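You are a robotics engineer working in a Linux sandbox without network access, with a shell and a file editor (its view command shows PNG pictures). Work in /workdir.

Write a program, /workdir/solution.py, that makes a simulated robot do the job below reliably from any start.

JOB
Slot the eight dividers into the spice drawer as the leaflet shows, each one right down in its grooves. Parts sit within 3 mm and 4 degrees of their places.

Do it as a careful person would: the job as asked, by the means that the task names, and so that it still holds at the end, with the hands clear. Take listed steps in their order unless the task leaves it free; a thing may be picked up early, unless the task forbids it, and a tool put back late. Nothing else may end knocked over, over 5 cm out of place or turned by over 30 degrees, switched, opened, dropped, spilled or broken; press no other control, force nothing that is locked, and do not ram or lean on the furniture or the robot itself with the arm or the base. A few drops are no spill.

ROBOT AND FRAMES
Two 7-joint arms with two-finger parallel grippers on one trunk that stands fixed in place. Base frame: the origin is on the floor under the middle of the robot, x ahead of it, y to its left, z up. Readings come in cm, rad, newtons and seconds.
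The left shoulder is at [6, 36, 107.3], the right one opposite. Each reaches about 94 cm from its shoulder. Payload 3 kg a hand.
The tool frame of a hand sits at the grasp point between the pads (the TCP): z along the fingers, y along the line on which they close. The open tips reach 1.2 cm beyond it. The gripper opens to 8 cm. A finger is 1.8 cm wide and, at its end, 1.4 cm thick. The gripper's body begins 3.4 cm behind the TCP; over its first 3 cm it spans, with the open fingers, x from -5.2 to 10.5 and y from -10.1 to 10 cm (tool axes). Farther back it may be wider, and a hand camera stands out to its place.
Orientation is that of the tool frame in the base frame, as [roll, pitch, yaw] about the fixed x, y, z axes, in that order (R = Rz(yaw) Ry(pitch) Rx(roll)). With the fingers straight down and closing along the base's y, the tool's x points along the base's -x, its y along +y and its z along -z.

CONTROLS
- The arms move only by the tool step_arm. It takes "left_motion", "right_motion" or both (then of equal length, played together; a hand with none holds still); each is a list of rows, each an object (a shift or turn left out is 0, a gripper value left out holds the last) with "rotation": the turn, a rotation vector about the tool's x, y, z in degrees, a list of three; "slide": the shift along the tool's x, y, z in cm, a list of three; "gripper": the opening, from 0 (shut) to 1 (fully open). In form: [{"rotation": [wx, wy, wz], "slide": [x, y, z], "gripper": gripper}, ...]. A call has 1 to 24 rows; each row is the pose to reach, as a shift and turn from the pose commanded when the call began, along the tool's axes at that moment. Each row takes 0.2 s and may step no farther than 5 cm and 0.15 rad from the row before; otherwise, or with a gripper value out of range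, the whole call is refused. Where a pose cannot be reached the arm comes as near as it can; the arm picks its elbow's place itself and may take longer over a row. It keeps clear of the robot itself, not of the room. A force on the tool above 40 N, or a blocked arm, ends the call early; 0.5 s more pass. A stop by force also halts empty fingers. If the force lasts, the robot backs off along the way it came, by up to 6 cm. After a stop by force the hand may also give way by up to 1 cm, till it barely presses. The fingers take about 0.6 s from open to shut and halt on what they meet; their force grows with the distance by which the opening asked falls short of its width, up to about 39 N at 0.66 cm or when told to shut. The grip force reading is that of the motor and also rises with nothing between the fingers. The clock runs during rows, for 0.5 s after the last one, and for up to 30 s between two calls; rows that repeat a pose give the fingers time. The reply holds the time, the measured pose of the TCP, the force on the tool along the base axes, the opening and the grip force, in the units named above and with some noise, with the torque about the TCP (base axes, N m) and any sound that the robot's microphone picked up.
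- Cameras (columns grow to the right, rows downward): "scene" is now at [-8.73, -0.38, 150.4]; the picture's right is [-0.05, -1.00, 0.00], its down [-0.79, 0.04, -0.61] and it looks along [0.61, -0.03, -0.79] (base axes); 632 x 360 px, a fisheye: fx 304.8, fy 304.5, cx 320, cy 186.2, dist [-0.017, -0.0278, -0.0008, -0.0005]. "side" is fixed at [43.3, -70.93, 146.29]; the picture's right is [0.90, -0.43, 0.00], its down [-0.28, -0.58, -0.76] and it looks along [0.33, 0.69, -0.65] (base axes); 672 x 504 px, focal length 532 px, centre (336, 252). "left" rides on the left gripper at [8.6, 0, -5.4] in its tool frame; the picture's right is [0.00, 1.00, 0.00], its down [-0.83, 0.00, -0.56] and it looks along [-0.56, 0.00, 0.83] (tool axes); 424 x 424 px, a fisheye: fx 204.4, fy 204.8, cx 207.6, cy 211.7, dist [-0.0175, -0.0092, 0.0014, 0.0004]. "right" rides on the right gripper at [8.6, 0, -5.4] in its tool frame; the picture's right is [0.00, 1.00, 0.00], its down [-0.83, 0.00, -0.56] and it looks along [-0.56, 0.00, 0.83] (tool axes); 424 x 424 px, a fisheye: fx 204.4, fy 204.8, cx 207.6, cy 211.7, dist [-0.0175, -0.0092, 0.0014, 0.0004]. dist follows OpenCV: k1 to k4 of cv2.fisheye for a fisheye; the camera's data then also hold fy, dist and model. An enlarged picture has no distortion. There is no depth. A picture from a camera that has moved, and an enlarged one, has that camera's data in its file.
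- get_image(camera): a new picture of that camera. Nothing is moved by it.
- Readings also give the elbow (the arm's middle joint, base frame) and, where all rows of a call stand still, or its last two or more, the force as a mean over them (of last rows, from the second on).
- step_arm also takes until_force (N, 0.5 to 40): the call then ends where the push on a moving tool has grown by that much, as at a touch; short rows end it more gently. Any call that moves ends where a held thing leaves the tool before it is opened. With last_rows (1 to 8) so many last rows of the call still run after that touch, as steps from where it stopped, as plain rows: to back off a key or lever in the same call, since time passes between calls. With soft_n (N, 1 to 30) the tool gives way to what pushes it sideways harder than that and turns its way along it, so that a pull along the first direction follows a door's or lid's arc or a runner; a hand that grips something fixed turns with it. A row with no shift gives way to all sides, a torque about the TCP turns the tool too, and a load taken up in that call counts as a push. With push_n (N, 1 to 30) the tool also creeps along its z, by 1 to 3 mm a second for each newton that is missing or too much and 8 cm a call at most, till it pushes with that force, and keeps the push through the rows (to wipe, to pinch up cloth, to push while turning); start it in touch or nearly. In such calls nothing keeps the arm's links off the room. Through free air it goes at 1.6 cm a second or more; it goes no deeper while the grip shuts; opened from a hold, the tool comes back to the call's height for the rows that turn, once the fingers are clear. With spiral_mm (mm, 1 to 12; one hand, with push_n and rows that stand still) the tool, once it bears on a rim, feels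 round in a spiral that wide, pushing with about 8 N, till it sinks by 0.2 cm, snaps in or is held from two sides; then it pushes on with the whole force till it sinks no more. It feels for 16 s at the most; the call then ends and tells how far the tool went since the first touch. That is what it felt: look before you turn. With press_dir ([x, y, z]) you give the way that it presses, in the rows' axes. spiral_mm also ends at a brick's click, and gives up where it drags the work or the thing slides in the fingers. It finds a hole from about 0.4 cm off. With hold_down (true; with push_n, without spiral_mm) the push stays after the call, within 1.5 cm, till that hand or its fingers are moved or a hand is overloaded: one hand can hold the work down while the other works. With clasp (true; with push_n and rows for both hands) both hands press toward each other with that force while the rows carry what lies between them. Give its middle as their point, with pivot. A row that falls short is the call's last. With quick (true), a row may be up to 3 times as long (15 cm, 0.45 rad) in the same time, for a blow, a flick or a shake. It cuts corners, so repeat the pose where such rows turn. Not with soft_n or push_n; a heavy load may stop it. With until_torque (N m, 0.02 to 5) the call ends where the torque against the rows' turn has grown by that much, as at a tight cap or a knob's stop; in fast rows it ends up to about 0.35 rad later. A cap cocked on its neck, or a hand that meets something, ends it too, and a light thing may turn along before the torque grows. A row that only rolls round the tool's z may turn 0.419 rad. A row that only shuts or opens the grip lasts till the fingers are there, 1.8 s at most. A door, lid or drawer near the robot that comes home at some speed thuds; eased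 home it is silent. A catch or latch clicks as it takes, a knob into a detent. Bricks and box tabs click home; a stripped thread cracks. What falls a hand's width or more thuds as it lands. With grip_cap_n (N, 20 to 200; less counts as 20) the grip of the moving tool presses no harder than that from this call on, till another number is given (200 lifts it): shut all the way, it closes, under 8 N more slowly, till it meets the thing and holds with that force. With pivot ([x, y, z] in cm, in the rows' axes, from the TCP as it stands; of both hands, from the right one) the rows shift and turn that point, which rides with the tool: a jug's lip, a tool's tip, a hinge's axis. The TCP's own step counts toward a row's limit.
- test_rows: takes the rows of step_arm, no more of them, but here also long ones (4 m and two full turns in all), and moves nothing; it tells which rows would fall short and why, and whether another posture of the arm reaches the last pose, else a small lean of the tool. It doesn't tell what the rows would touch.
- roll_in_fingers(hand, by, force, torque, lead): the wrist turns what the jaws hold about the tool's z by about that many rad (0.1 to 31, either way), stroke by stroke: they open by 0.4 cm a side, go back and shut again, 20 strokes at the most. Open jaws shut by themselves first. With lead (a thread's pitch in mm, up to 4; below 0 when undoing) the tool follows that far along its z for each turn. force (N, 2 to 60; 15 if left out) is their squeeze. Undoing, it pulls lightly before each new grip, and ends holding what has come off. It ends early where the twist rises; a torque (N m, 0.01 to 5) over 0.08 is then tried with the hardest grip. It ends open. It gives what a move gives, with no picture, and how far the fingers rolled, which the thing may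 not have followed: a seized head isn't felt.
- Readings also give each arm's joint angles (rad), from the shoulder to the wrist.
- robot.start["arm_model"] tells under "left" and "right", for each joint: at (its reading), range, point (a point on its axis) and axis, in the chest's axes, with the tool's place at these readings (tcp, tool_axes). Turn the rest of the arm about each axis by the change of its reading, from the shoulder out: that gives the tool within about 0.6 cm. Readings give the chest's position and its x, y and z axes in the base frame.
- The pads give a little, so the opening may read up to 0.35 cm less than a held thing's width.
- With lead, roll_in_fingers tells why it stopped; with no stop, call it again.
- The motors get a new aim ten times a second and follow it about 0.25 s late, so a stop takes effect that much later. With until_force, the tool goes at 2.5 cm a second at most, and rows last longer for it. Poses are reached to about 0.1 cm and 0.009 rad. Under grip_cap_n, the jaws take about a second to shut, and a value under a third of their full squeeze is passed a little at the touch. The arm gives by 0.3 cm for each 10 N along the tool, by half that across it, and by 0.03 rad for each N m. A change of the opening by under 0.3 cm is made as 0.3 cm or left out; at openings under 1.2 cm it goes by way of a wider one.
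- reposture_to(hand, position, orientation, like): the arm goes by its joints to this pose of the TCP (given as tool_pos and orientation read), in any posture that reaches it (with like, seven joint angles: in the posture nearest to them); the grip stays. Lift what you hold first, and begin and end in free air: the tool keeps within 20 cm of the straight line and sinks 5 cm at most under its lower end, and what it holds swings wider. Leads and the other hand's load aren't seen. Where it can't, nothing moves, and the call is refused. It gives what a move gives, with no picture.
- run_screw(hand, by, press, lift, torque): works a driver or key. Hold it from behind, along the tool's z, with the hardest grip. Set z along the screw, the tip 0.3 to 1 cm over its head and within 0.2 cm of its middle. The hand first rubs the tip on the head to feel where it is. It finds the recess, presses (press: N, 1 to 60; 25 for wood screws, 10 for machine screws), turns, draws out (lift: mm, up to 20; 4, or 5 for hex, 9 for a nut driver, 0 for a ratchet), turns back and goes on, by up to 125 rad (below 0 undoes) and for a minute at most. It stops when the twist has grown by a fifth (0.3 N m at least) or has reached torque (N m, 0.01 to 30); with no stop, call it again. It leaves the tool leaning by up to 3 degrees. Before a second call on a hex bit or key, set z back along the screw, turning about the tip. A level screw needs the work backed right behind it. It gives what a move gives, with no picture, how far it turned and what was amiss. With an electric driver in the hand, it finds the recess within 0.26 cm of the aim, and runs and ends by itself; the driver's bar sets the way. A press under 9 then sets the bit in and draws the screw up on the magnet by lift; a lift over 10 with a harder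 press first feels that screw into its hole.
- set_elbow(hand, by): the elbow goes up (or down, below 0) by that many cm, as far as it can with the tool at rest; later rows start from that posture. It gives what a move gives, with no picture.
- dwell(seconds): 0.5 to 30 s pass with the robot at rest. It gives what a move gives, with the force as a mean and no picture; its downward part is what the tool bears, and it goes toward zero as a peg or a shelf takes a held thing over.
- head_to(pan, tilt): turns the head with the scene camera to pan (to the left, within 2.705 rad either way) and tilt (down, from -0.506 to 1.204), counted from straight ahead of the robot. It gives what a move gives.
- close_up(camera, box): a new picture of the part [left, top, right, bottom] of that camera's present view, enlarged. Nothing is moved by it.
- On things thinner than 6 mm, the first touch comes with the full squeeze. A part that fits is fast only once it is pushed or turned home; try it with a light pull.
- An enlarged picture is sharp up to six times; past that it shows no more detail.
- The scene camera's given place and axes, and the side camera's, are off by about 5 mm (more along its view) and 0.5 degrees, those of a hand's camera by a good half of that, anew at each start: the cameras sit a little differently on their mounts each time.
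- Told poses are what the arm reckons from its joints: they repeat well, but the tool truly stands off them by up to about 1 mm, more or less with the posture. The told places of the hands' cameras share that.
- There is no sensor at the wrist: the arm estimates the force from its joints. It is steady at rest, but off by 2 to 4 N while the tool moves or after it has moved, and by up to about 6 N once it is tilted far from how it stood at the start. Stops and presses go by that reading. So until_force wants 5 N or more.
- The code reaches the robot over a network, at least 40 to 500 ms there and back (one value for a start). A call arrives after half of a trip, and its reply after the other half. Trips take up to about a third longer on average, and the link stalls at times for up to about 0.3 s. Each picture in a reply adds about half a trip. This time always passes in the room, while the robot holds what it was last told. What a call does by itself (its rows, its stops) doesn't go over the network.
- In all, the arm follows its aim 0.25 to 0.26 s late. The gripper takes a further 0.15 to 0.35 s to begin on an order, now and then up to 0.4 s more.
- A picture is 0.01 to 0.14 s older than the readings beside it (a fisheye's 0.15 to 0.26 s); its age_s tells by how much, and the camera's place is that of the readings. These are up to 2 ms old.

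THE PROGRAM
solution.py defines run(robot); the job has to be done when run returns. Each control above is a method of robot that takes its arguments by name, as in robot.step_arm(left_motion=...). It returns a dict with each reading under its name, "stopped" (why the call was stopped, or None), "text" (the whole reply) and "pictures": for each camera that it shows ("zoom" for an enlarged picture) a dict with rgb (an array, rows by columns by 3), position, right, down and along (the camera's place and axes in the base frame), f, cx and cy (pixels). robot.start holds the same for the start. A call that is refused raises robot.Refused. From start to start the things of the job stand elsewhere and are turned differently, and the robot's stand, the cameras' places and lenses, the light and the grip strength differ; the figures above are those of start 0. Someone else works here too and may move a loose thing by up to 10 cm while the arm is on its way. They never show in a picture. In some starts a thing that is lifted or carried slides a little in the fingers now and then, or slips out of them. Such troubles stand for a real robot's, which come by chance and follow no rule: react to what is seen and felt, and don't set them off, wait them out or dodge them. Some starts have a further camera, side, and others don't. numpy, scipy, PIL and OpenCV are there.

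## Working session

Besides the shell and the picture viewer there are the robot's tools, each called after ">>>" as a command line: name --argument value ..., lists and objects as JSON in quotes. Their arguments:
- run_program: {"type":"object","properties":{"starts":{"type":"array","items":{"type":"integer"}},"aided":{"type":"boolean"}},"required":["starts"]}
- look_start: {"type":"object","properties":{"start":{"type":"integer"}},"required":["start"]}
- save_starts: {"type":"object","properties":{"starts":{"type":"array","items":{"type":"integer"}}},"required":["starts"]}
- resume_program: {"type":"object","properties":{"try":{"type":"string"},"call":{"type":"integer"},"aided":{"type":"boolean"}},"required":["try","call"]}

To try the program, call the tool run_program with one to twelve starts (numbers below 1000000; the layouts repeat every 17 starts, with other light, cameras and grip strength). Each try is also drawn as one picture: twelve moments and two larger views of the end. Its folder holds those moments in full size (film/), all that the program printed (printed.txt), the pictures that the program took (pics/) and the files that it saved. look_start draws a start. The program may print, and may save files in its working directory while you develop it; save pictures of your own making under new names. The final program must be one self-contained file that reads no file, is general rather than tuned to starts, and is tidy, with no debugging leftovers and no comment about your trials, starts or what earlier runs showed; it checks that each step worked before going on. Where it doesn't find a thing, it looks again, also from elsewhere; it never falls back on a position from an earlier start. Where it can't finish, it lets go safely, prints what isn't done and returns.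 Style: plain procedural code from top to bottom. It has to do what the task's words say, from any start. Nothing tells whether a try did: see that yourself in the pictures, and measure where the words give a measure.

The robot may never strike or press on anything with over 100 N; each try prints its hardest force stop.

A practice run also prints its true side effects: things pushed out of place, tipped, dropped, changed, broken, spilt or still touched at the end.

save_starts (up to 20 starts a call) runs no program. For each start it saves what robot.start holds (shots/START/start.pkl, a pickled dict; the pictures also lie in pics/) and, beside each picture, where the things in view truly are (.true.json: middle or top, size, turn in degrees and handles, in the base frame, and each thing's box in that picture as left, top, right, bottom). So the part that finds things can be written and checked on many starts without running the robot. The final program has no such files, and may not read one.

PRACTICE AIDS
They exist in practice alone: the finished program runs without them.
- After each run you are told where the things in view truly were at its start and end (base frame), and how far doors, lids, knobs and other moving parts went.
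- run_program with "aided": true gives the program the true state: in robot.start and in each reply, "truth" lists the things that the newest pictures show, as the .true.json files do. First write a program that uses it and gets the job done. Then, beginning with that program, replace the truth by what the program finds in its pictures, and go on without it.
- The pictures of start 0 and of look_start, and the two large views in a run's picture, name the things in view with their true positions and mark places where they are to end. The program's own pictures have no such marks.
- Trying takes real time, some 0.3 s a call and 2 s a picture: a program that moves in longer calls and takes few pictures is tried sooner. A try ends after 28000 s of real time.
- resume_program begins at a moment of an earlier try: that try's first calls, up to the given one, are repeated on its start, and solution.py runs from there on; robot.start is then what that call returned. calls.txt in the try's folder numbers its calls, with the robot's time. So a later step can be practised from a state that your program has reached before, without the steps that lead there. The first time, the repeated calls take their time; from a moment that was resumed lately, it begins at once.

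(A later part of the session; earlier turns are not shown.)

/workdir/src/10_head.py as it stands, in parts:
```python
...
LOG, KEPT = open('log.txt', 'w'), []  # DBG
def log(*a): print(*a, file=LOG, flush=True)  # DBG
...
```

>>> run_program --starts '[0,1,3,4,5,6]' --aided true

```text
start 0: the program crashed; ended at 2 s after 1 calls; force stops 0; side effects: none; picture: runs/015_start0/film.png
truly, at the start (base frame, cm): spice drawer middle [79.1, 6.0, 77.4], turned -97.0 degrees; long divider middle [83.2, 47.1, 77.4], turned 3.0 degrees; long divider middle [83.6, 38.1, 77.4], turned 3.0 degrees; cross divider middle [70.0, -23.4, 77.4], turned 26.0 degrees; cross divider middle [72.0, -27.5, 77.4], turned 26.0 degrees; cross divider middle [74.0, -31.5, 77.4], turned 26.0 degrees; cross divider middle [75.9, -35.6, 77.4], turned 26.0 degrees; short divider middle [83.4, 42.6, 77.4], turned 3.0 degrees; short divider middle [83.8, 33.6, 77.4], turned 3.0 degrees; strip stand middle [83.5, 40.4, 75.2], turned -87.0 degrees; strip stand middle [73.0, -29.5, 75.2], turned -64.0 degrees
truly, at the end (base frame, cm): spice drawer middle [79.1, 6.0, 77.4], turned -97.0 degrees; long divider middle [83.2, 47.1, 77.4], turned 3.0 degrees; long divider middle [83.6, 38.1, 77.4], turned 3.0 degrees; cross divider middle [70.0, -23.4, 77.4], turned 26.0 degrees; cross divider middle [72.0, -27.5, 77.4], turned 26.0 degrees; cross divider middle [74.0, -31.5, 77.4], turned 26.0 degrees; cross divider middle [75.9, -35.6, 77.4], turned 26.0 degrees; short divider middle [83.4, 42.6, 77.4], turned 3.0 degrees; short divider middle [83.8, 33.6, 77.4], turned 3.0 degrees; strip stand middle [73.0, -29.5, 75.2], turned -64.0 degrees
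Traceback (most recent call last):
  File "solution.py", line 1367, in run
    _run(robot)
    ~~~~^^^^^^^
  File "solution.py", line 1320, in run
    get_bearings(job)
    ~~~~~~~~~~~~^^^^^
  File "solution.py", line 1215, in get_bearings
    attempt(job, find, job["drawer"], [(78, 0)], 22)
    ~~~~~~~^^^^^^^^^^^^^^^^^^^^^^^^^^^^^^^^^^^^^^^^^
  File "solution.py", line 1308, in attempt
    return step(job, *details)
  File "solution.py", line 932, in find
    park(job, hand)
    ~~~~^^^^^^^^^^^
  File "solution.py", line 703, in park
    move(job, hand, aside)
    ~~~~^^^^^^^^^^^^^^^^^^
  File "solution.py", line 635, in move
    log('  move', hand, say(goal @ DOWN), 'err', np.round(step_between(goal, tool(job, hand)) * [1, 1, 1, 100, 100, 100], 2), job['now'][hand + '_force'], job['now'][hand + '_moment'], opening(job, hand), job['now'][hand + '_finger_force'], job['now']['stopped'], job['now']['text'][-200:] if 'thud' in job['now']['text'] or 'sound' in job['now']['text'] else '')  # DBG
    ~~~^^^^^^^^^^^^^^^^^^^^^^^^^^^^^^^^^^^^^^^^^^^^^^^^^^^^^^^^^^^^^^^^^^^^^^^^^^^^^^^^^^^^^^^^^^^^^^^^^^^^^^^^^^^^^^^^^^^^^^^^^^^^^^^^^^^^^^^^^^^^^^^^^^^^^^^^^^^^^^^^^^^^^^^^^^^^^^^^^^^^^^^^^^^^^^^^^^^^^^^^^^^^^^^^^^^^^^^^^^^^^^^^^^^^^^^^^^^^^^^^^^^^^^^^^^^^^^^^^^^^^^^^^^^^^^^^^^^^^^^^^^^^^^^^^^^^^^^^^^^^^^^^^^^^^^^^^^^^^^^^^^^^^^^^^^^^^^^^^^^^^^^^^^^^^^^^^^^^
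  File "solution.py", line 64, in log
    def log(*a): print(*a, file=LOG, flush=True)  # DBG
                 ~~~~~^^^^^^^^^^^^^^^^^^^^^^^^^^
TypeError: log() got an unexpected keyword argument 'file'

During handling of the above exception, another exception occurred:

Traceback (most recent call last):
  File "solution.py", line 1369, in run
    log(traceback.format_exc()); builtins.print('FAILED', traceback.format_exc()[-200:])
    ~~~^^^^^^^^^^^^^^^^^^^^^^^^
  File "solution.py", line 64, in log
    def log(*a): print(*a, file=LOG, flush=True)  # DBG
                 ~~~~~^^^^^^^^^^^^^^^^^^^^^^^^^^
TypeError: log() got an unexpected keyword argument 'file'

start 1: the program crashed; ended at 2 s after 1 calls; force stops 0; side effects: none; picture: runs/015_start1/film.png
truly, at the start (base frame, cm): spice drawer middle [79.3, 7.4, 77.4], turned -93.0 degrees; long divider middle [81.3, 45.6, 77.4], turned 2.0 degrees; long divider middle [81.6, 36.6, 77.4], turned 2.0 degrees; cross divider middle [71.7, -22.9, 77.4], turned 32.0 degrees; cross divider middle [74.2, -26.7, 77.4], turned 32.0 degrees; cross divider middle [76.6, -30.5, 77.4], turned 32.0 degrees; cross divider middle [79.0, -34.3, 77.4], turned 32.0 degrees; short divider middle [81.4, 41.1, 77.4], turned 2.0 degrees; short divider middle [81.7, 32.1, 77.4], turned 2.0 degrees; strip stand middle [75.4, -28.6, 75.2], turned -58.0 degrees; strip stand middle [81.5, 38.8, 75.2], turned -88.0 degrees
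truly, at the end (base frame, cm): spice drawer middle [79.3, 7.4, 77.4], turned -93.0 degrees; long divider middle [81.3, 45.6, 77.4], turned 2.0 degrees; long divider middle [81.6, 36.6, 77.4], turned 2.0 degrees; cross divider middle [71.7, -22.9, 77.4], turned 32.0 degrees; cross divider middle [74.2, -26.7, 77.4], turned 32.0 degrees; cross divider middle [76.6, -30.5, 77.4], turned 32.0 degrees; cross divider middle [79.0, -34.3, 77.4], turned 32.0 degrees; short divider middle [81.4, 41.1, 77.4], turned 2.0 degrees; short divider middle [81.7, 32.1, 77.4], turned 2.0 degrees; strip stand middle [75.4, -28.6, 75.2], turned -58.0 degrees
Traceback (most recent call last):
  File "solution.py", line 1367, in run
    _run(robot)
    ~~~~^^^^^^^
  File "solution.py", line 1320, in run
    get_bearings(job)
    ~~~~~~~~~~~~^^^^^
  File "solution.py", line 1215, in get_bearings
    attempt(job, find, job["drawer"], [(78, 0)], 22)
    ~~~~~~~^^^^^^^^^^^^^^^^^^^^^^^^^^^^^^^^^^^^^^^^^
  File "solution.py", line 1308, in attempt
    return step(job, *details)
  File "solution.py", line 932, in find
    park(job, hand)
    ~~~~^^^^^^^^^^^
  File "solution.py", line 703, in park
    move(job, hand, aside)
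    ~~~~^^^^^^^^^^^^^^^^^^
  File "solution.py", line 635, in move
    log('  move', hand, say(goal @ DOWN), 'err', np.round(step_between(goal, tool(job, hand)) * [1, 1, 1, 100, 100, 100], 2), job['now'][hand + '_force'], job['now'][hand + '_moment'], opening(job, hand), job['now'][hand + '_finger_force'], job['now']['stopped'], job['now']['text'][-200:] if 'thud' in job['now']['text'] or 'sound' in job['now']['text'] else '')  # DBG
    ~~~^^^^^^^^^^^^^^^^^^^^^^^^^^^^^^^^^^^^^^^^^^^^^^^^^^^^^^^^^^^^^^^^^^^^^^^^^^^^^^^^^^^^^^^^^^^^^^^^^^^^^^^^^^^^^^^^^^^^^^^^^^^^^^^^^^^^^^^^^^^^^^^^^^^^^^^^^^^^^^^^^^^^^^^^^^^^^^^^^^^^^^^^^^^^^^^^^^^^^^^^^^^^^^^^^^^^^^^^^^^^^^^^^^^^^^^^^^^^^^^^^^^^^^^^^^^^^^^^^^^^^^^^^^^^^^^^^^^^^^^^^^^^^^^^^^^^^^^^^^^^^^^^^^^^^^^^^^^^^^^^^^^^^^^^^^^^^^^^^^^^^^^^^^^^^^^^^^^^
  File "solution.py", line 64, in log
    def log(*a): print(*a, file=LOG, flush=True)  # DBG
                 ~~~~~^^^^^^^^^^^^^^^^^^^^^^^^^^
TypeError: log() got an unexpected keyword argument 'file'

During handling of the above exception, another exception occurred:

Traceback (most recent call last):
  File "solution.py", line 1369, in run
    log(traceback.format_exc()); builtins.print('FAILED', traceback.format_exc()[-200:])
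    ~~~^^^^^^^^^^^^^^^^^^^^^^^^
  File "solution.py", line 64, in log
    def log(*a): print(*a, file=LOG, flush=True)  # DBG
                 ~~~~~^^^^^^^^^^^^^^^^^^^^^^^^^^
TypeError: log() got an unexpected keyword argument 'file'

start 3: the program crashed; ended at 2 s after 1 calls; force stops 0; side effects: none; picture: runs/015_start3/film.png
truly, at the start (base frame, cm): spice drawer middle [75.1, 6.3, 77.4], turned -90.0 degrees; long divider middle [78.2, 47.9, 77.4], turned -11.0 degrees; long divider middle [76.5, 39.1, 77.4], turned -11.0 degrees; cross divider middle [75.9, -20.1, 77.4], turned -10.0 degrees; cross divider middle [75.2, -24.6, 77.4], turned -10.0 degrees; cross divider middle [74.4, -29.0, 77.4], turned -10.0 degrees; cross divider middle [73.7, -33.4, 77.4], turned -10.0 degrees; short divider middle [77.4, 43.5, 77.4], turned -11.0 degrees; short divider middle [75.7, 34.7, 77.4], turned -11.0 degrees; strip stand middle [74.8, -26.8, 75.2], turned -100.0 degrees
truly, at the end (base frame, cm): spice drawer middle [75.1, 6.3, 77.4], turned -90.0 degrees; long divider middle [78.2, 47.9, 77.4], turned -11.0 degrees; long divider middle [76.5, 39.1, 77.4], turned -11.0 degrees; cross divider middle [75.9, -20.1, 77.4], turned -10.0 degrees; cross divider middle [75.2, -24.6, 77.4], turned -10.0 degrees; cross divider middle [74.4, -29.0, 77.4], turned -10.0 degrees; cross divider middle [73.7, -33.4, 77.4], turned -10.0 degrees; short divider middle [77.4, 43.5, 77.4], turned -11.0 degrees; short divider middle [75.7, 34.7, 77.4], turned -11.0 degrees; strip stand middle [74.8, -26.8, 75.2], turned -100.0 degrees; strip stand middle [77.0, 41.3, 75.2], turned -101.0 degrees
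Traceback (most recent call last):
  File "solution.py", line 1367, in run
    _run(robot)
    ~~~~^^^^^^^
  File "solution.py", line 1320, in run
    get_bearings(job)
    ~~~~~~~~~~~~^^^^^
  File "solution.py", line 1215, in get_bearings
    attempt(job, find, job["drawer"], [(78, 0)], 22)
    ~~~~~~~^^^^^^^^^^^^^^^^^^^^^^^^^^^^^^^^^^^^^^^^^
  File "solution.py", line 1308, in attempt
    return step(job, *details)
  File "solution.py", line 932, in find
    park(job, hand)
    ~~~~^^^^^^^^^^^
  File "solution.py", line 703, in park
    move(job, hand, aside)
    ~~~~^^^^^^^^^^^^^^^^^^
  File "solution.py", line 635, in move
    log('  move', hand, say(goal @ DOWN), 'err', np.round(step_between(goal, tool(job, hand)) * [1, 1, 1, 100, 100, 100], 2), job['now'][hand + '_force'], job['now'][hand + '_moment'], opening(job, hand), job['now'][hand + '_finger_force'], job['now']['stopped'], job['now']['text'][-200:] if 'thud' in job['now']['text'] or 'sound' in job['now']['text'] else '')  # DBG
    ~~~^^^^^^^^^^^^^^^^^^^^^^^^^^^^^^^^^^^^^^^^^^^^^^^^^^^^^^^^^^^^^^^^^^^^^^^^^^^^^^^^^^^^^^^^^^^^^^^^^^^^^^^^^^^^^^^^^^^^^^^^^^^^^^^^^^^^^^^^^^^^^^^^^^^^^^^^^^^^^^^^^^^^^^^^^^^^^^^^^^^^^^^^^^^^^^^^^^^^^^^^^^^^^^^^^^^^^^^^^^^^^^^^^^^^^^^^^^^^^^^^^^^^^^^^^^^^^^^^^^^^^^^^^^^^^^^^^^^^^^^^^^^^^^^^^^^^^^^^^^^^^^^^^^^^^^^^^^^^^^^^^^^^^^^^^^^^^^^^^^^^^^^^^^^^^^^^^^^^
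  File "solution.py", line 64, in log
    def log(*a): print(*a, file=LOG, flush=True)  # DBG
                 ~~~~~^^^^^^^^^^^^^^^^^^^^^^^^^^
TypeError: log() got an unexpected keyword argument 'file'

During handling of the above exception, another exception occurred:

Traceback (most recent call last):
  File "solution.py", line 1369, in run
    log(traceback.format_exc()); builtins.print('FAILED', traceback.format_exc()[-200:])
    ~~~^^^^^^^^^^^^^^^^^^^^^^^^
  File "solution.py", line 64, in log
    def log(*a): print(*a, file=LOG, flush=True)  # DBG
                 ~~~~~^^^^^^^^^^^^^^^^^^^^^^^^^^
TypeError: log() got an unexpected keyword argument 'file'

start 4: the program crashed; ended at 2 s after 1 calls; force stops 0; side effects: none; picture: runs/015_start4/film.png
truly, at the start (base frame, cm): spice drawer middle [74.0, 3.4, 77.4], turned -87.0 degrees; long divider middle [85.2, 42.3, 77.4], turned 3.0 degrees; long divider middle [85.7, 33.3, 77.4], turned 3.0 degrees; cross divider middle [82.6, -28.0, 77.4], turned 24.0 degrees; cross divider middle [84.5, -32.1, 77.4], turned 24.0 degrees; cross divider middle [86.3, -36.2, 77.4], turned 24.0 degrees; cross divider middle [88.1, -40.3, 77.4], turned 24.0 degrees; short divider middle [85.4, 37.8, 77.4], turned 3.0 degrees; short divider middle [85.9, 28.8, 77.4], turned 3.0 degrees; strip stand middle [85.4, -34.1, 75.2], turned -66.0 degrees; strip stand middle [85.5, 35.6, 75.2], turned -87.0 degrees
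truly, at the end (base frame, cm): spice drawer middle [74.0, 3.4, 77.4], turned -87.0 degrees; long divider middle [85.2, 42.3, 77.4], turned 3.0 degrees; long divider middle [85.7, 33.3, 77.4], turned 3.0 degrees; cross divider middle [82.6, -28.0, 77.4], turned 24.0 degrees; cross divider middle [84.5, -32.1, 77.4], turned 24.0 degrees; cross divider middle [86.3, -36.2, 77.4], turned 24.0 degrees; cross divider middle [88.1, -40.3, 77.4], turned 24.0 degrees; short divider middle [85.4, 37.8, 77.4], turned 3.0 degrees; short divider middle [85.9, 28.8, 77.4], turned 3.0 degrees; strip stand middle [85.4, -34.1, 75.2], turned -66.0 degrees
Traceback (most recent call last):
  File "solution.py", line 1367, in run
    _run(robot)
    ~~~~^^^^^^^
  File "solution.py", line 1320, in run
    get_bearings(job)
    ~~~~~~~~~~~~^^^^^
  File "solution.py", line 1215, in get_bearings
    attempt(job, find, job["drawer"], [(78, 0)], 22)
    ~~~~~~~^^^^^^^^^^^^^^^^^^^^^^^^^^^^^^^^^^^^^^^^^
  File "solution.py", line 1308, in attempt
    return step(job, *details)
  File "solution.py", line 932, in find
    park(job, hand)
    ~~~~^^^^^^^^^^^
  File "solution.py", line 703, in park
    move(job, hand, aside)
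    ~~~~^^^^^^^^^^^^^^^^^^
  File "solution.py", line 635, in move
    log('  move', hand, say(goal @ DOWN), 'err', np.round(step_between(goal, tool(job, hand)) * [1, 1, 1, 100, 100, 100], 2), job['now'][hand + '_force'], job['now'][hand + '_moment'], opening(job, hand), job['now'][hand + '_finger_force'], job['now']['stopped'], job['now']['text'][-200:] if 'thud' in job['now']['text'] or 'sound' in job['now']['text'] else '')  # DBG
    ~~~^^^^^^^^^^^^^^^^^^^^^^^^^^^^^^^^^^^^^^^^^^^^^^^^^^^^^^^^^^^^^^^^^^^^^^^^^^^^^^^^^^^^^^^^^^^^^^^^^^^^^^^^^^^^^^^^^^^^^^^^^^^^^^^^^^^^^^^^^^^^^^^^^^^^^^^^^^^^^^^^^^^^^^^^^^^^^^^^^^^^^^^^^^^^^^^^^^^^^^^^^^^^^^^^^^^^^^^^^^^^^^^^^^^^^^^^^^^^^^^^^^^^^^^^^^^^^^^^^^^^^^^^^^^^^^^^^^^^^^^^^^^^^^^^^^^^^^^^^^^^^^^^^^^^^^^^^^^^^^^^^^^^^^^^^^^^^^^^^^^^^^^^^^^^^^^^^^^^
  File "solution.py", line 64, in log
    def log(*a): print(*a, file=LOG, flush=True)  # DBG
                 ~~~~~^^^^^^^^^^^^^^^^^^^^^^^^^^
TypeError: log() got an unexpected keyword argument 'file'

During handling of the above exception, another exception occurred:

Traceback (most recent call last):
  File "solution.py", line 1369, in run
    log(traceback.format_exc()); builtins.print('FAILED', traceback.format_exc()[-200:])
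    ~~~^^^^^^^^^^^^^^^^^^^^^^^^
  File "solution.py", line 64, in log
    def log(*a): print(*a, file=LOG, flush=True)  # DBG
                 ~~~~~^^^^^^^^^^^^^^^^^^^^^^^^^^
TypeError: log() got an unexpected keyword argument 'file'

start 5: the program crashed; ended at 2 s after 1 calls; force stops 0; side effects: none; picture: runs/015_start5/film.png
truly, at the start (base frame, cm): spice drawer middle [75.6, 6.7, 77.4], turned -93.0 degrees; long divider middle [76.4, 45.9, 77.4], turned 15.0 degrees; long divider middle [78.8, 37.3, 77.4], turned 15.0 degrees; cross divider middle [85.5, -21.0, 77.4], turned -15.0 degrees; cross divider middle [84.4, -25.4, 77.4], turned -15.0 degrees; cross divider middle [83.3, -29.7, 77.4], turned -15.0 degrees; cross divider middle [82.1, -34.1, 77.4], turned -15.0 degrees; short divider middle [77.6, 41.6, 77.4], turned 15.0 degrees; short divider middle [79.9, 32.9, 77.4], turned 15.0 degrees; strip stand middle [78.2, 39.4, 75.2], turned -75.0 degrees
truly, at the end (base frame, cm): spice drawer middle [75.6, 6.7, 77.4], turned -93.0 degrees; long divider middle [76.4, 45.9, 77.4], turned 15.0 degrees; long divider middle [78.8, 37.3, 77.4], turned 15.0 degrees; cross divider middle [85.5, -21.0, 77.4], turned -15.0 degrees; cross divider middle [84.4, -25.4, 77.4], turned -15.0 degrees; cross divider middle [83.3, -29.7, 77.4], turned -15.0 degrees; cross divider middle [82.1, -34.1, 77.4], turned -15.0 degrees; short divider middle [77.6, 41.6, 77.4], turned 15.0 degrees; short divider middle [79.9, 32.9, 77.4], turned 15.0 degrees; strip stand middle [78.2, 39.4, 75.2], turned -75.0 degrees
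Traceback (most recent call last):
  File "solution.py", line 1367, in run
    _run(robot)
    ~~~~^^^^^^^
  File "solution.py", line 1320, in run
    get_bearings(job)
    ~~~~~~~~~~~~^^^^^
  File "solution.py", line 1215, in get_bearings
    attempt(job, find, job["drawer"], [(78, 0)], 22)
    ~~~~~~~^^^^^^^^^^^^^^^^^^^^^^^^^^^^^^^^^^^^^^^^^
  File "solution.py", line 1308, in attempt
    return step(job, *details)
  File "solution.py", line 932, in find
    park(job, hand)
    ~~~~^^^^^^^^^^^
  File "solution.py", line 703, in park
    move(job, hand, aside)
    ~~~~^^^^^^^^^^^^^^^^^^
  File "solution.py", line 635, in move
    log('  move', hand, say(goal @ DOWN), 'err', np.round(step_between(goal, tool(job, hand)) * [1, 1, 1, 100, 100, 100], 2), job['now'][hand + '_force'], job['now'][hand + '_moment'], opening(job, hand), job['now'][hand + '_finger_force'], job['now']['stopped'], job['now']['text'][-200:] if 'thud' in job['now']['text'] or 'sound' in job['now']['text'] else '')  # DBG
    ~~~^^^^^^^^^^^^^^^^^^^^^^^^^^^^^^^^^^^^^^^^^^^^^^^^^^^^^^^^^^^^^^^^^^^^^^^^^^^^^^^^^^^^^^^^^^^^^^^^^^^^^^^^^^^^^^^^^^^^^^^^^^^^^^^^^^^^^^^^^^^^^^^^^^^^^^^^^^^^^^^^^^^^^^^^^^^^^^^^^^^^^^^^^^^^^^^^^^^^^^^^^^^^^^^^^^^^^^^^^^^^^^^^^^^^^^^^^^^^^^^^^^^^^^^^^^^^^^^^^^^^^^^^^^^^^^^^^^^^^^^^^^^^^^^^^^^^^^^^^^^^^^^^^^^^^^^^^^^^^^^^^^^^^^^^^^^^^^^^^^^^^^^^^^^^^^^^^^^^
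  File "solution.py", line 64, in log
    def log(*a): print(*a, file=LOG, flush=True)  # DBG
                 ~~~~~^^^^^^^^^^^^^^^^^^^^^^^^^^
TypeError: log() got an unexpected keyword argument 'file'

During handling of the above exception, another exception occurred:

Traceback (most recent call last):
  File "solution.py", line 1369, in run
    log(traceback.format_exc()); builtins.print('FAILED', traceback.format_exc()[-200:])
    ~~~^^^^^^^^^^^^^^^^^^^^^^^^
  File "solution.py", line 64, in log
    def log(*a): print(*a, file=LOG, flush=True)  # DBG
                 ~~~~~^^^^^^^^^^^^^^^^^^^^^^^^^^
TypeError: log() got an unexpected keyword argument 'file'

start 6: the program crashed; ended at 3 s after 1 calls; force stops 0; side effects: none; picture: runs/015_start6/film.png
truly, at the start (base frame, cm): spice drawer middle [84.4, 1.6, 77.4], turned -80.0 degrees; long divider middle [80.8, 40.7, 77.4], turned -2.0 degrees; long divider middle [80.5, 31.7, 77.4], turned -2.0 degrees; cross divider middle [77.7, -25.7, 77.4], turned 9.0 degrees; cross divider middle [78.4, -30.2, 77.4], turned 9.0 degrees; cross divider middle [79.0, -34.6, 77.4], turned 9.0 degrees; cross divider middle [79.7, -39.1, 77.4], turned 9.0 degrees; short divider middle [80.6, 36.2, 77.4], turned -2.0 degrees; short divider middle [80.3, 27.2, 77.4], turned -2.0 degrees; strip stand middle [80.6, 34.0, 75.2], turned -92.0 degrees; strip stand middle [78.7, -32.4, 75.2], turned -81.0 degrees
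truly, at the end (base frame, cm): spice drawer middle [84.4, 1.6, 77.4], turned -80.0 degrees; long divider middle [80.8, 40.7, 77.4], turned -2.0 degrees; long divider middle [80.5, 31.7, 77.4], turned -2.0 degrees; cross divider middle [77.7, -25.7, 77.4], turned 9.0 degrees; cross divider middle [78.4, -30.2, 77.4], turned 9.0 degrees; cross divider middle [79.0, -34.6, 77.4], turned 9.0 degrees; cross divider middle [79.7, -39.1, 77.4], turned 9.0 degrees; short divider middle [80.6, 36.2, 77.4], turned -2.0 degrees; short divider middle [80.3, 27.2, 77.4], turned -2.0 degrees; strip stand middle [78.7, -32.4, 75.2], turned -81.0 degrees
Traceback (most recent call last):
  File "solution.py", line 1367, in run
    _run(robot)
    ~~~~^^^^^^^
  File "solution.py", line 1320, in run
    get_bearings(job)
    ~~~~~~~~~~~~^^^^^
  File "solution.py", line 1215, in get_bearings
    attempt(job, find, job["drawer"], [(78, 0)], 22)
    ~~~~~~~^^^^^^^^^^^^^^^^^^^^^^^^^^^^^^^^^^^^^^^^^
  File "solution.py", line 1308, in attempt
    return step(job, *details)
  File "solution.py", line 932, in find
    park(job, hand)
    ~~~~^^^^^^^^^^^
  File "solution.py", line 703, in park
    move(job, hand, aside)
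    ~~~~^^^^^^^^^^^^^^^^^^
  File "solution.py", line 635, in move
    log('  move', hand, say(goal @ DOWN), 'err', np.round(step_between(goal, tool(job, hand)) * [1, 1, 1, 100, 100, 100], 2), job['now'][hand + '_force'], job['now'][hand + '_moment'], opening(job, hand), job['now'][hand + '_finger_force'], job['now']['stopped'], job['now']['text'][-200:] if 'thud' in job['now']['text'] or 'sound' in job['now']['text'] else '')  # DBG
    ~~~^^^^^^^^^^^^^^^^^^^^^^^^^^^^^^^^^^^^^^^^^^^^^^^^^^^^^^^^^^^^^^^^^^^^^^^^^^^^^^^^^^^^^^^^^^^^^^^^^^^^^^^^^^^^^^^^^^^^^^^^^^^^^^^^^^^^^^^^^^^^^^^^^^^^^^^^^^^^^^^^^^^^^^^^^^^^^^^^^^^^^^^^^^^^^^^^^^^^^^^^^^^^^^^^^^^^^^^^^^^^^^^^^^^^^^^^^^^^^^^^^^^^^^^^^^^^^^^^^^^^^^^^^^^^^^^^^^^^^^^^^^^^^^^^^^^^^^^^^^^^^^^^^^^^^^^^^^^^^^^^^^^^^^^^^^^^^^^^^^^^^^^^^^^^^^^^^^^^
  File "solution.py", line 64, in log
    def log(*a): print(*a, file=LOG, flush=True)  # DBG
                 ~~~~~^^^^^^^^^^^^^^^^^^^^^^^^^^
TypeError: log() got an unexpected keyword argument 'file'

During handling of the above exception, another exception occurred:

Traceback (most recent call last):
  File "solution.py", line 1369, in run
    log(traceback.format_exc()); builtins.print('FAILED', traceback.format_exc()[-200:])
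    ~~~^^^^^^^^^^^^^^^^^^^^^^^^
  File "solution.py", line 64, in log
    def log(*a): print(*a, file=LOG, flush=True)  # DBG
                 ~~~~~^^^^^^^^^^^^^^^^^^^^^^^^^^
TypeError: log() got an unexpected keyword argument 'file'
```

```bash
cd /workdir; python3 - <<'E'
p='src/10_head.py'; s=open(p).read()
s=s.replace("def log(*a): print(*a, file=LOG, flush=True)  # DBG","def log(*a): LOG.write(' '.join(map(str, a)) + '\\n'); LOG.flush()  # DBG")
open(p,'w').write(s)
E
./build.sh dev dev/tail_drop.py; cat dev/tail_obs.py; cat dev/h.py; cat dev/v.py; cat dev/scan.py
```

```text
1369 solution.py


_run = run
def run(robot):
    import traceback
    try:
        _run(robot)
    except Exception:
        log(traceback.format_exc()); print('FAILED', traceback.format_exc()[-200:])
        robot.get_image(camera='scene'); robot.get_image(camera='left'); robot.get_image(camera='right')
import sys,time,glob,re; sys.path.insert(0,'/workdir/dev')
from io_ import *
_src=''.join(open(f).read() for f in sorted(glob.glob('/workdir/src/*.py')))
log=print
exec(compile('\n'.join('' if l.rstrip().endswith('# DBG') else l for l in _src.split('\n')),'src','exec'))
def aspic(c):
    c=dict(c); T=np.eye(4); T[:3,:3]=np.column_stack([c['right'],c['down'],c['along']]); T[:3,3]=c['position']
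    c['eye']=T; c['rgb']=c['rgb'].astype(np.float32); c['hands']=[]; return c
def draw(pic,group,scene,scale=2):
    im=cv2.resize(pic['rgb'].clip(0,255).astype(np.uint8),None,fx=scale,fy=scale,interpolation=cv2.INTER_CUBIC)
    for _,m in outlines([pic],group,scene):
        m=find_edges(pic,m,2); ok=(m['weight']>0)&(abs(m['off'])<np.hypot(m['size'],.02)); cl=norm(m['change'],axis=1)>1.5
        for p,k,c in zip(m['pixel'],ok,cl):
            cv2.circle(im,tuple(((p+.5)*scale*8-4).astype(int)),8,(0,255,0) if k else (255,0,0) if c else (0,0,255),-1,cv2.LINE_AA,3)
    return im
def true_poses(s):
    T=truth(s); D=[t for t in T if t['name']=='spice drawer'][0]
    d=frame(*D['centre'][:2],TABLE,D['yaw'])@frame(y=1.9)
    out=[d]
    for names in (('long divider','short divider'),('cross divider',)):
        ts=[t for t in T if t['name'] in names]
        out.append(frame(*np.mean([t['centre'][:2] for t in ts],0),TABLE,ts[0]['yaw']-90))
    return out
EDGE=[58.5,58,53,55,54,56.5,61,60,59,59,55,53,60,50.5,52,58,52]
def groups():
    D=make_drawer(); D['pose']=np.eye(4); out=[[D]]
    for kinds,half,blocks in ((('long','short')*2,11.3,(-8.4,-2.2,2.2,8.4)),(('cross',)*4,11,(-7,7))):
        S=make_stand(half,blocks); S['pose']=np.eye(4); g=[S]
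        for k,x in zip(kinds,LANES):
            p=make_divider(k); p['pose']=frame(x,0,5.9,-90); g.append(p)
        out.append(g)
    return out
# v.py run n1 n2 ... : overlay of notes
from h import *
import sys
def load(run,n):
    f=glob.glob(f'/workdir/runs/{run}*/n{int(n):03d}_{n2k.get(n,"")}*.pkl'); N=pickle.load(open(f[0],'rb'))
    for p in N['pics']: p['rgb']=p['rgb'].astype(np.float32)
    return N
n2k={}
def note_(run,tag):
    n,_,k=tag.partition(':')
    N=pickle.load(open(sorted(glob.glob(f'/workdir/runs/{run}*/n{int(n):03d}_{k}*.pkl'))[0],'rb'))
    for p in N['pics']: p['rgb']=p['rgb'].astype(np.float32)
    return N
if __name__=='__main__':
    ims=[]
    for tag in sys.argv[2:]:
        N=note_(sys.argv[1],tag)
        for p in N['pics']: ims.append(draw(p,N.get('group',N['scene']),N['scene'],1.3))
    sheet(ims,3,'/workdir/view/a.png')
import sys,re,glob,numpy as np
for f in sorted(sum([glob.glob(f'/workdir/runs/{a}*/log.txt') for a in sys.argv[1:]],[])):
    print('==',f.split('/')[-2]); slot=''; lo={}
    for l in open(f):
        if l.startswith('====='): slot=re.sub(r'np.float64|[(),\']','',l[6:]).strip()
        m=re.match(r'(held|part) (\w+) ([\d.]+) \[([^\]]*)\]',l)
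        if m:
            v=np.array(m[4].split(),float); lo[m[1]]=min(lo.get(m[1],1),float(m[3]))
            if max(abs(v[:3]))>0.2 or max(abs(v[3:]))>2 or float(m[3])<0.7: print('  ',slot,'|',l.strip()[:130])
        m=re.match(r'locate (\w+) \([^)]*\) ([\d.]+) \[([^\]]*)\]',l)
        if m:
            v=np.array(m[3].split(),float); lo[m[1]]=min(lo.get(m[1],1),float(m[2]))
            if slot and (max(abs(v[:2]))>0.8 or float(m[2])<0.5): print('  ',slot,'|',l.strip()[:130])
        if 'left the tool' in l or 'Trouble' in l or 'thud' in l or 'Error' in l: print('  ',slot,'|',l.strip()[:60],'...',l.strip()[-110:])
    print('   lows',lo)
```

>>> run_program --starts '[0,1,3,4]' --aided true

```text
start 0: the program ran to its end; ended at 295 s after 141 calls; force stops 0; side effects: none; picture: runs/016_start0/film.png
truly, at the start (base frame, cm): spice drawer middle [79.1, 6.0, 77.4], turned -97.0 degrees; long divider middle [83.2, 47.1, 77.4], turned 3.0 degrees; long divider middle [83.6, 38.1, 77.4], turned 3.0 degrees; cross divider middle [70.0, -23.4, 77.4], turned 26.0 degrees; cross divider middle [72.0, -27.5, 77.4], turned 26.0 degrees; cross divider middle [74.0, -31.5, 77.4], turned 26.0 degrees; cross divider middle [75.9, -35.6, 77.4], turned 26.0 degrees; short divider middle [83.4, 42.6, 77.4], turned 3.0 degrees; short divider middle [83.8, 33.6, 77.4], turned 3.0 degrees; strip stand middle [83.5, 40.4, 75.2], turned -87.0 degrees; strip stand middle [73.0, -29.5, 75.2], turned -64.0 degrees
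truly, at the end (base frame, cm): spice drawer middle [65.8, 6.0, 77.4], turned -92.0 degrees; long divider middle [63.8, 6.1, 77.3], turned -92.0 degrees; long divider middle [70.2, 29.3, 74.8], turned -9.0 degrees; cross divider middle [70.0, -23.4, 77.4], turned 26.0 degrees; cross divider middle [72.0, -27.5, 77.4], turned 26.0 degrees; cross divider middle [74.0, -31.5, 77.4], turned 26.0 degrees; cross divider middle [75.9, -35.6, 77.4], turned 26.0 degrees; short divider middle [83.4, 42.6, 77.4], turned 3.0 degrees; short divider middle [83.8, 33.6, 77.4], turned 3.0 degrees; strip stand middle [73.0, -29.5, 75.2], turned -64.0 degrees

start 1: the program ran to its end; ended at 592 s after 359 calls; force stops 0; side effects: none; picture: runs/016_start1/film.png
truly, at the start (base frame, cm): spice drawer middle [79.3, 7.4, 77.4], turned -93.0 degrees; long divider middle [81.3, 45.6, 77.4], turned 2.0 degrees; long divider middle [81.6, 36.6, 77.4], turned 2.0 degrees; cross divider middle [71.7, -22.9, 77.4], turned 32.0 degrees; cross divider middle [74.2, -26.7, 77.4], turned 32.0 degrees; cross divider middle [76.6, -30.5, 77.4], turned 32.0 degrees; cross divider middle [79.0, -34.3, 77.4], turned 32.0 degrees; short divider middle [81.4, 41.1, 77.4], turned 2.0 degrees; short divider middle [81.7, 32.1, 77.4], turned 2.0 degrees; strip stand middle [75.4, -28.6, 75.2], turned -58.0 degrees; strip stand middle [81.5, 38.8, 75.2], turned -88.0 degrees
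truly, at the end (base frame, cm): spice drawer middle [66.0, 5.9, 77.4], turned -94.0 degrees; long divider middle [64.1, 6.0, 77.3], turned -94.0 degrees; long divider middle [71.7, 5.5, 77.3], turned -94.0 degrees; cross divider middle [67.2, -5.4, 77.3], turned -4.0 degrees; cross divider middle [67.9, 5.7, 77.3], turned -4.0 degrees; cross divider middle [68.3, 11.3, 77.3], turned -4.0 degrees; cross divider middle [68.6, 16.9, 77.3], turned -4.0 degrees; short divider middle [74.5, -0.2, 77.3], turned -4.0 degrees; short divider middle [69.9, 18.5, 80.2], turned 58.0 degrees; strip stand middle [75.5, -28.9, 75.2], turned -57.0 degrees

start 3: the program ran to its end; ended at 478 s after 259 calls; force stops 0; side effects: none; picture: runs/016_start3/film.png
truly, at the start (base frame, cm): spice drawer middle [75.1, 6.3, 77.4], turned -90.0 degrees; long divider middle [78.2, 47.9, 77.4], turned -11.0 degrees; long divider middle [76.5, 39.1, 77.4], turned -11.0 degrees; cross divider middle [75.9, -20.1, 77.4], turned -10.0 degrees; cross divider middle [75.2, -24.6, 77.4], turned -10.0 degrees; cross divider middle [74.4, -29.0, 77.4], turned -10.0 degrees; cross divider middle [73.7, -33.4, 77.4], turned -10.0 degrees; short divider middle [77.4, 43.5, 77.4], turned -11.0 degrees; short divider middle [75.7, 34.7, 77.4], turned -11.0 degrees; strip stand middle [74.8, -26.8, 75.2], turned -100.0 degrees
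truly, at the end (base frame, cm): spice drawer middle [66.3, 6.3, 77.4], turned -89.0 degrees; long divider middle [64.4, 6.3, 77.3], turned -89.0 degrees; long divider middle [72.0, 6.4, 77.3], turned -89.0 degrees; cross divider middle [75.7, -20.8, 77.4], turned -9.0 degrees; cross divider middle [75.0, -25.0, 77.4], turned -9.0 degrees; cross divider middle [66.2, -14.3, 75.3], turned 3.0 degrees; cross divider middle [68.1, 17.6, 77.3], turned 1.0 degrees; short divider middle [77.4, 43.5, 77.4], turned -11.0 degrees; short divider middle [75.7, 34.7, 77.4], turned -11.0 degrees; strip stand middle [77.0, 41.3, 75.2], turned -101.0 degrees; strip stand middle [74.6, -27.3, 75.2], turned -99.0 degrees

start 4: the program ran to its end; ended at 412 s after 229 calls; force stops 0; side effects: none; picture: runs/016_start4/film.png
truly, at the start (base frame, cm): spice drawer middle [74.0, 3.4, 77.4], turned -87.0 degrees; long divider middle [85.2, 42.3, 77.4], turned 3.0 degrees; long divider middle [85.7, 33.3, 77.4], turned 3.0 degrees; cross divider middle [82.6, -28.0, 77.4], turned 24.0 degrees; cross divider middle [84.5, -32.1, 77.4], turned 24.0 degrees; cross divider middle [86.3, -36.2, 77.4], turned 24.0 degrees; cross divider middle [88.1, -40.3, 77.4], turned 24.0 degrees; short divider middle [85.4, 37.8, 77.4], turned 3.0 degrees; short divider middle [85.9, 28.8, 77.4], turned 3.0 degrees; strip stand middle [85.4, -34.1, 75.2], turned -66.0 degrees; strip stand middle [85.5, 35.6, 75.2], turned -87.0 degrees
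truly, at the end (base frame, cm): spice drawer middle [66.9, 3.6, 77.4], turned -86.0 degrees; long divider middle [65.0, 3.5, 77.3], turned -86.0 degrees; long divider middle [72.6, 4.0, 77.3], turned -86.0 degrees; cross divider middle [68.0, 14.9, 77.3], turned 4.0 degrees; cross divider middle [68.5, 9.3, 77.3], turned 4.0 degrees; cross divider middle [70.3, -19.8, 74.3], turned 18.0 degrees; cross divider middle [88.1, -40.3, 77.4], turned 24.0 degrees; short divider middle [85.4, 37.8, 77.4], turned 3.0 degrees; short divider middle [85.9, 28.8, 77.4], turned 3.0 degrees
```

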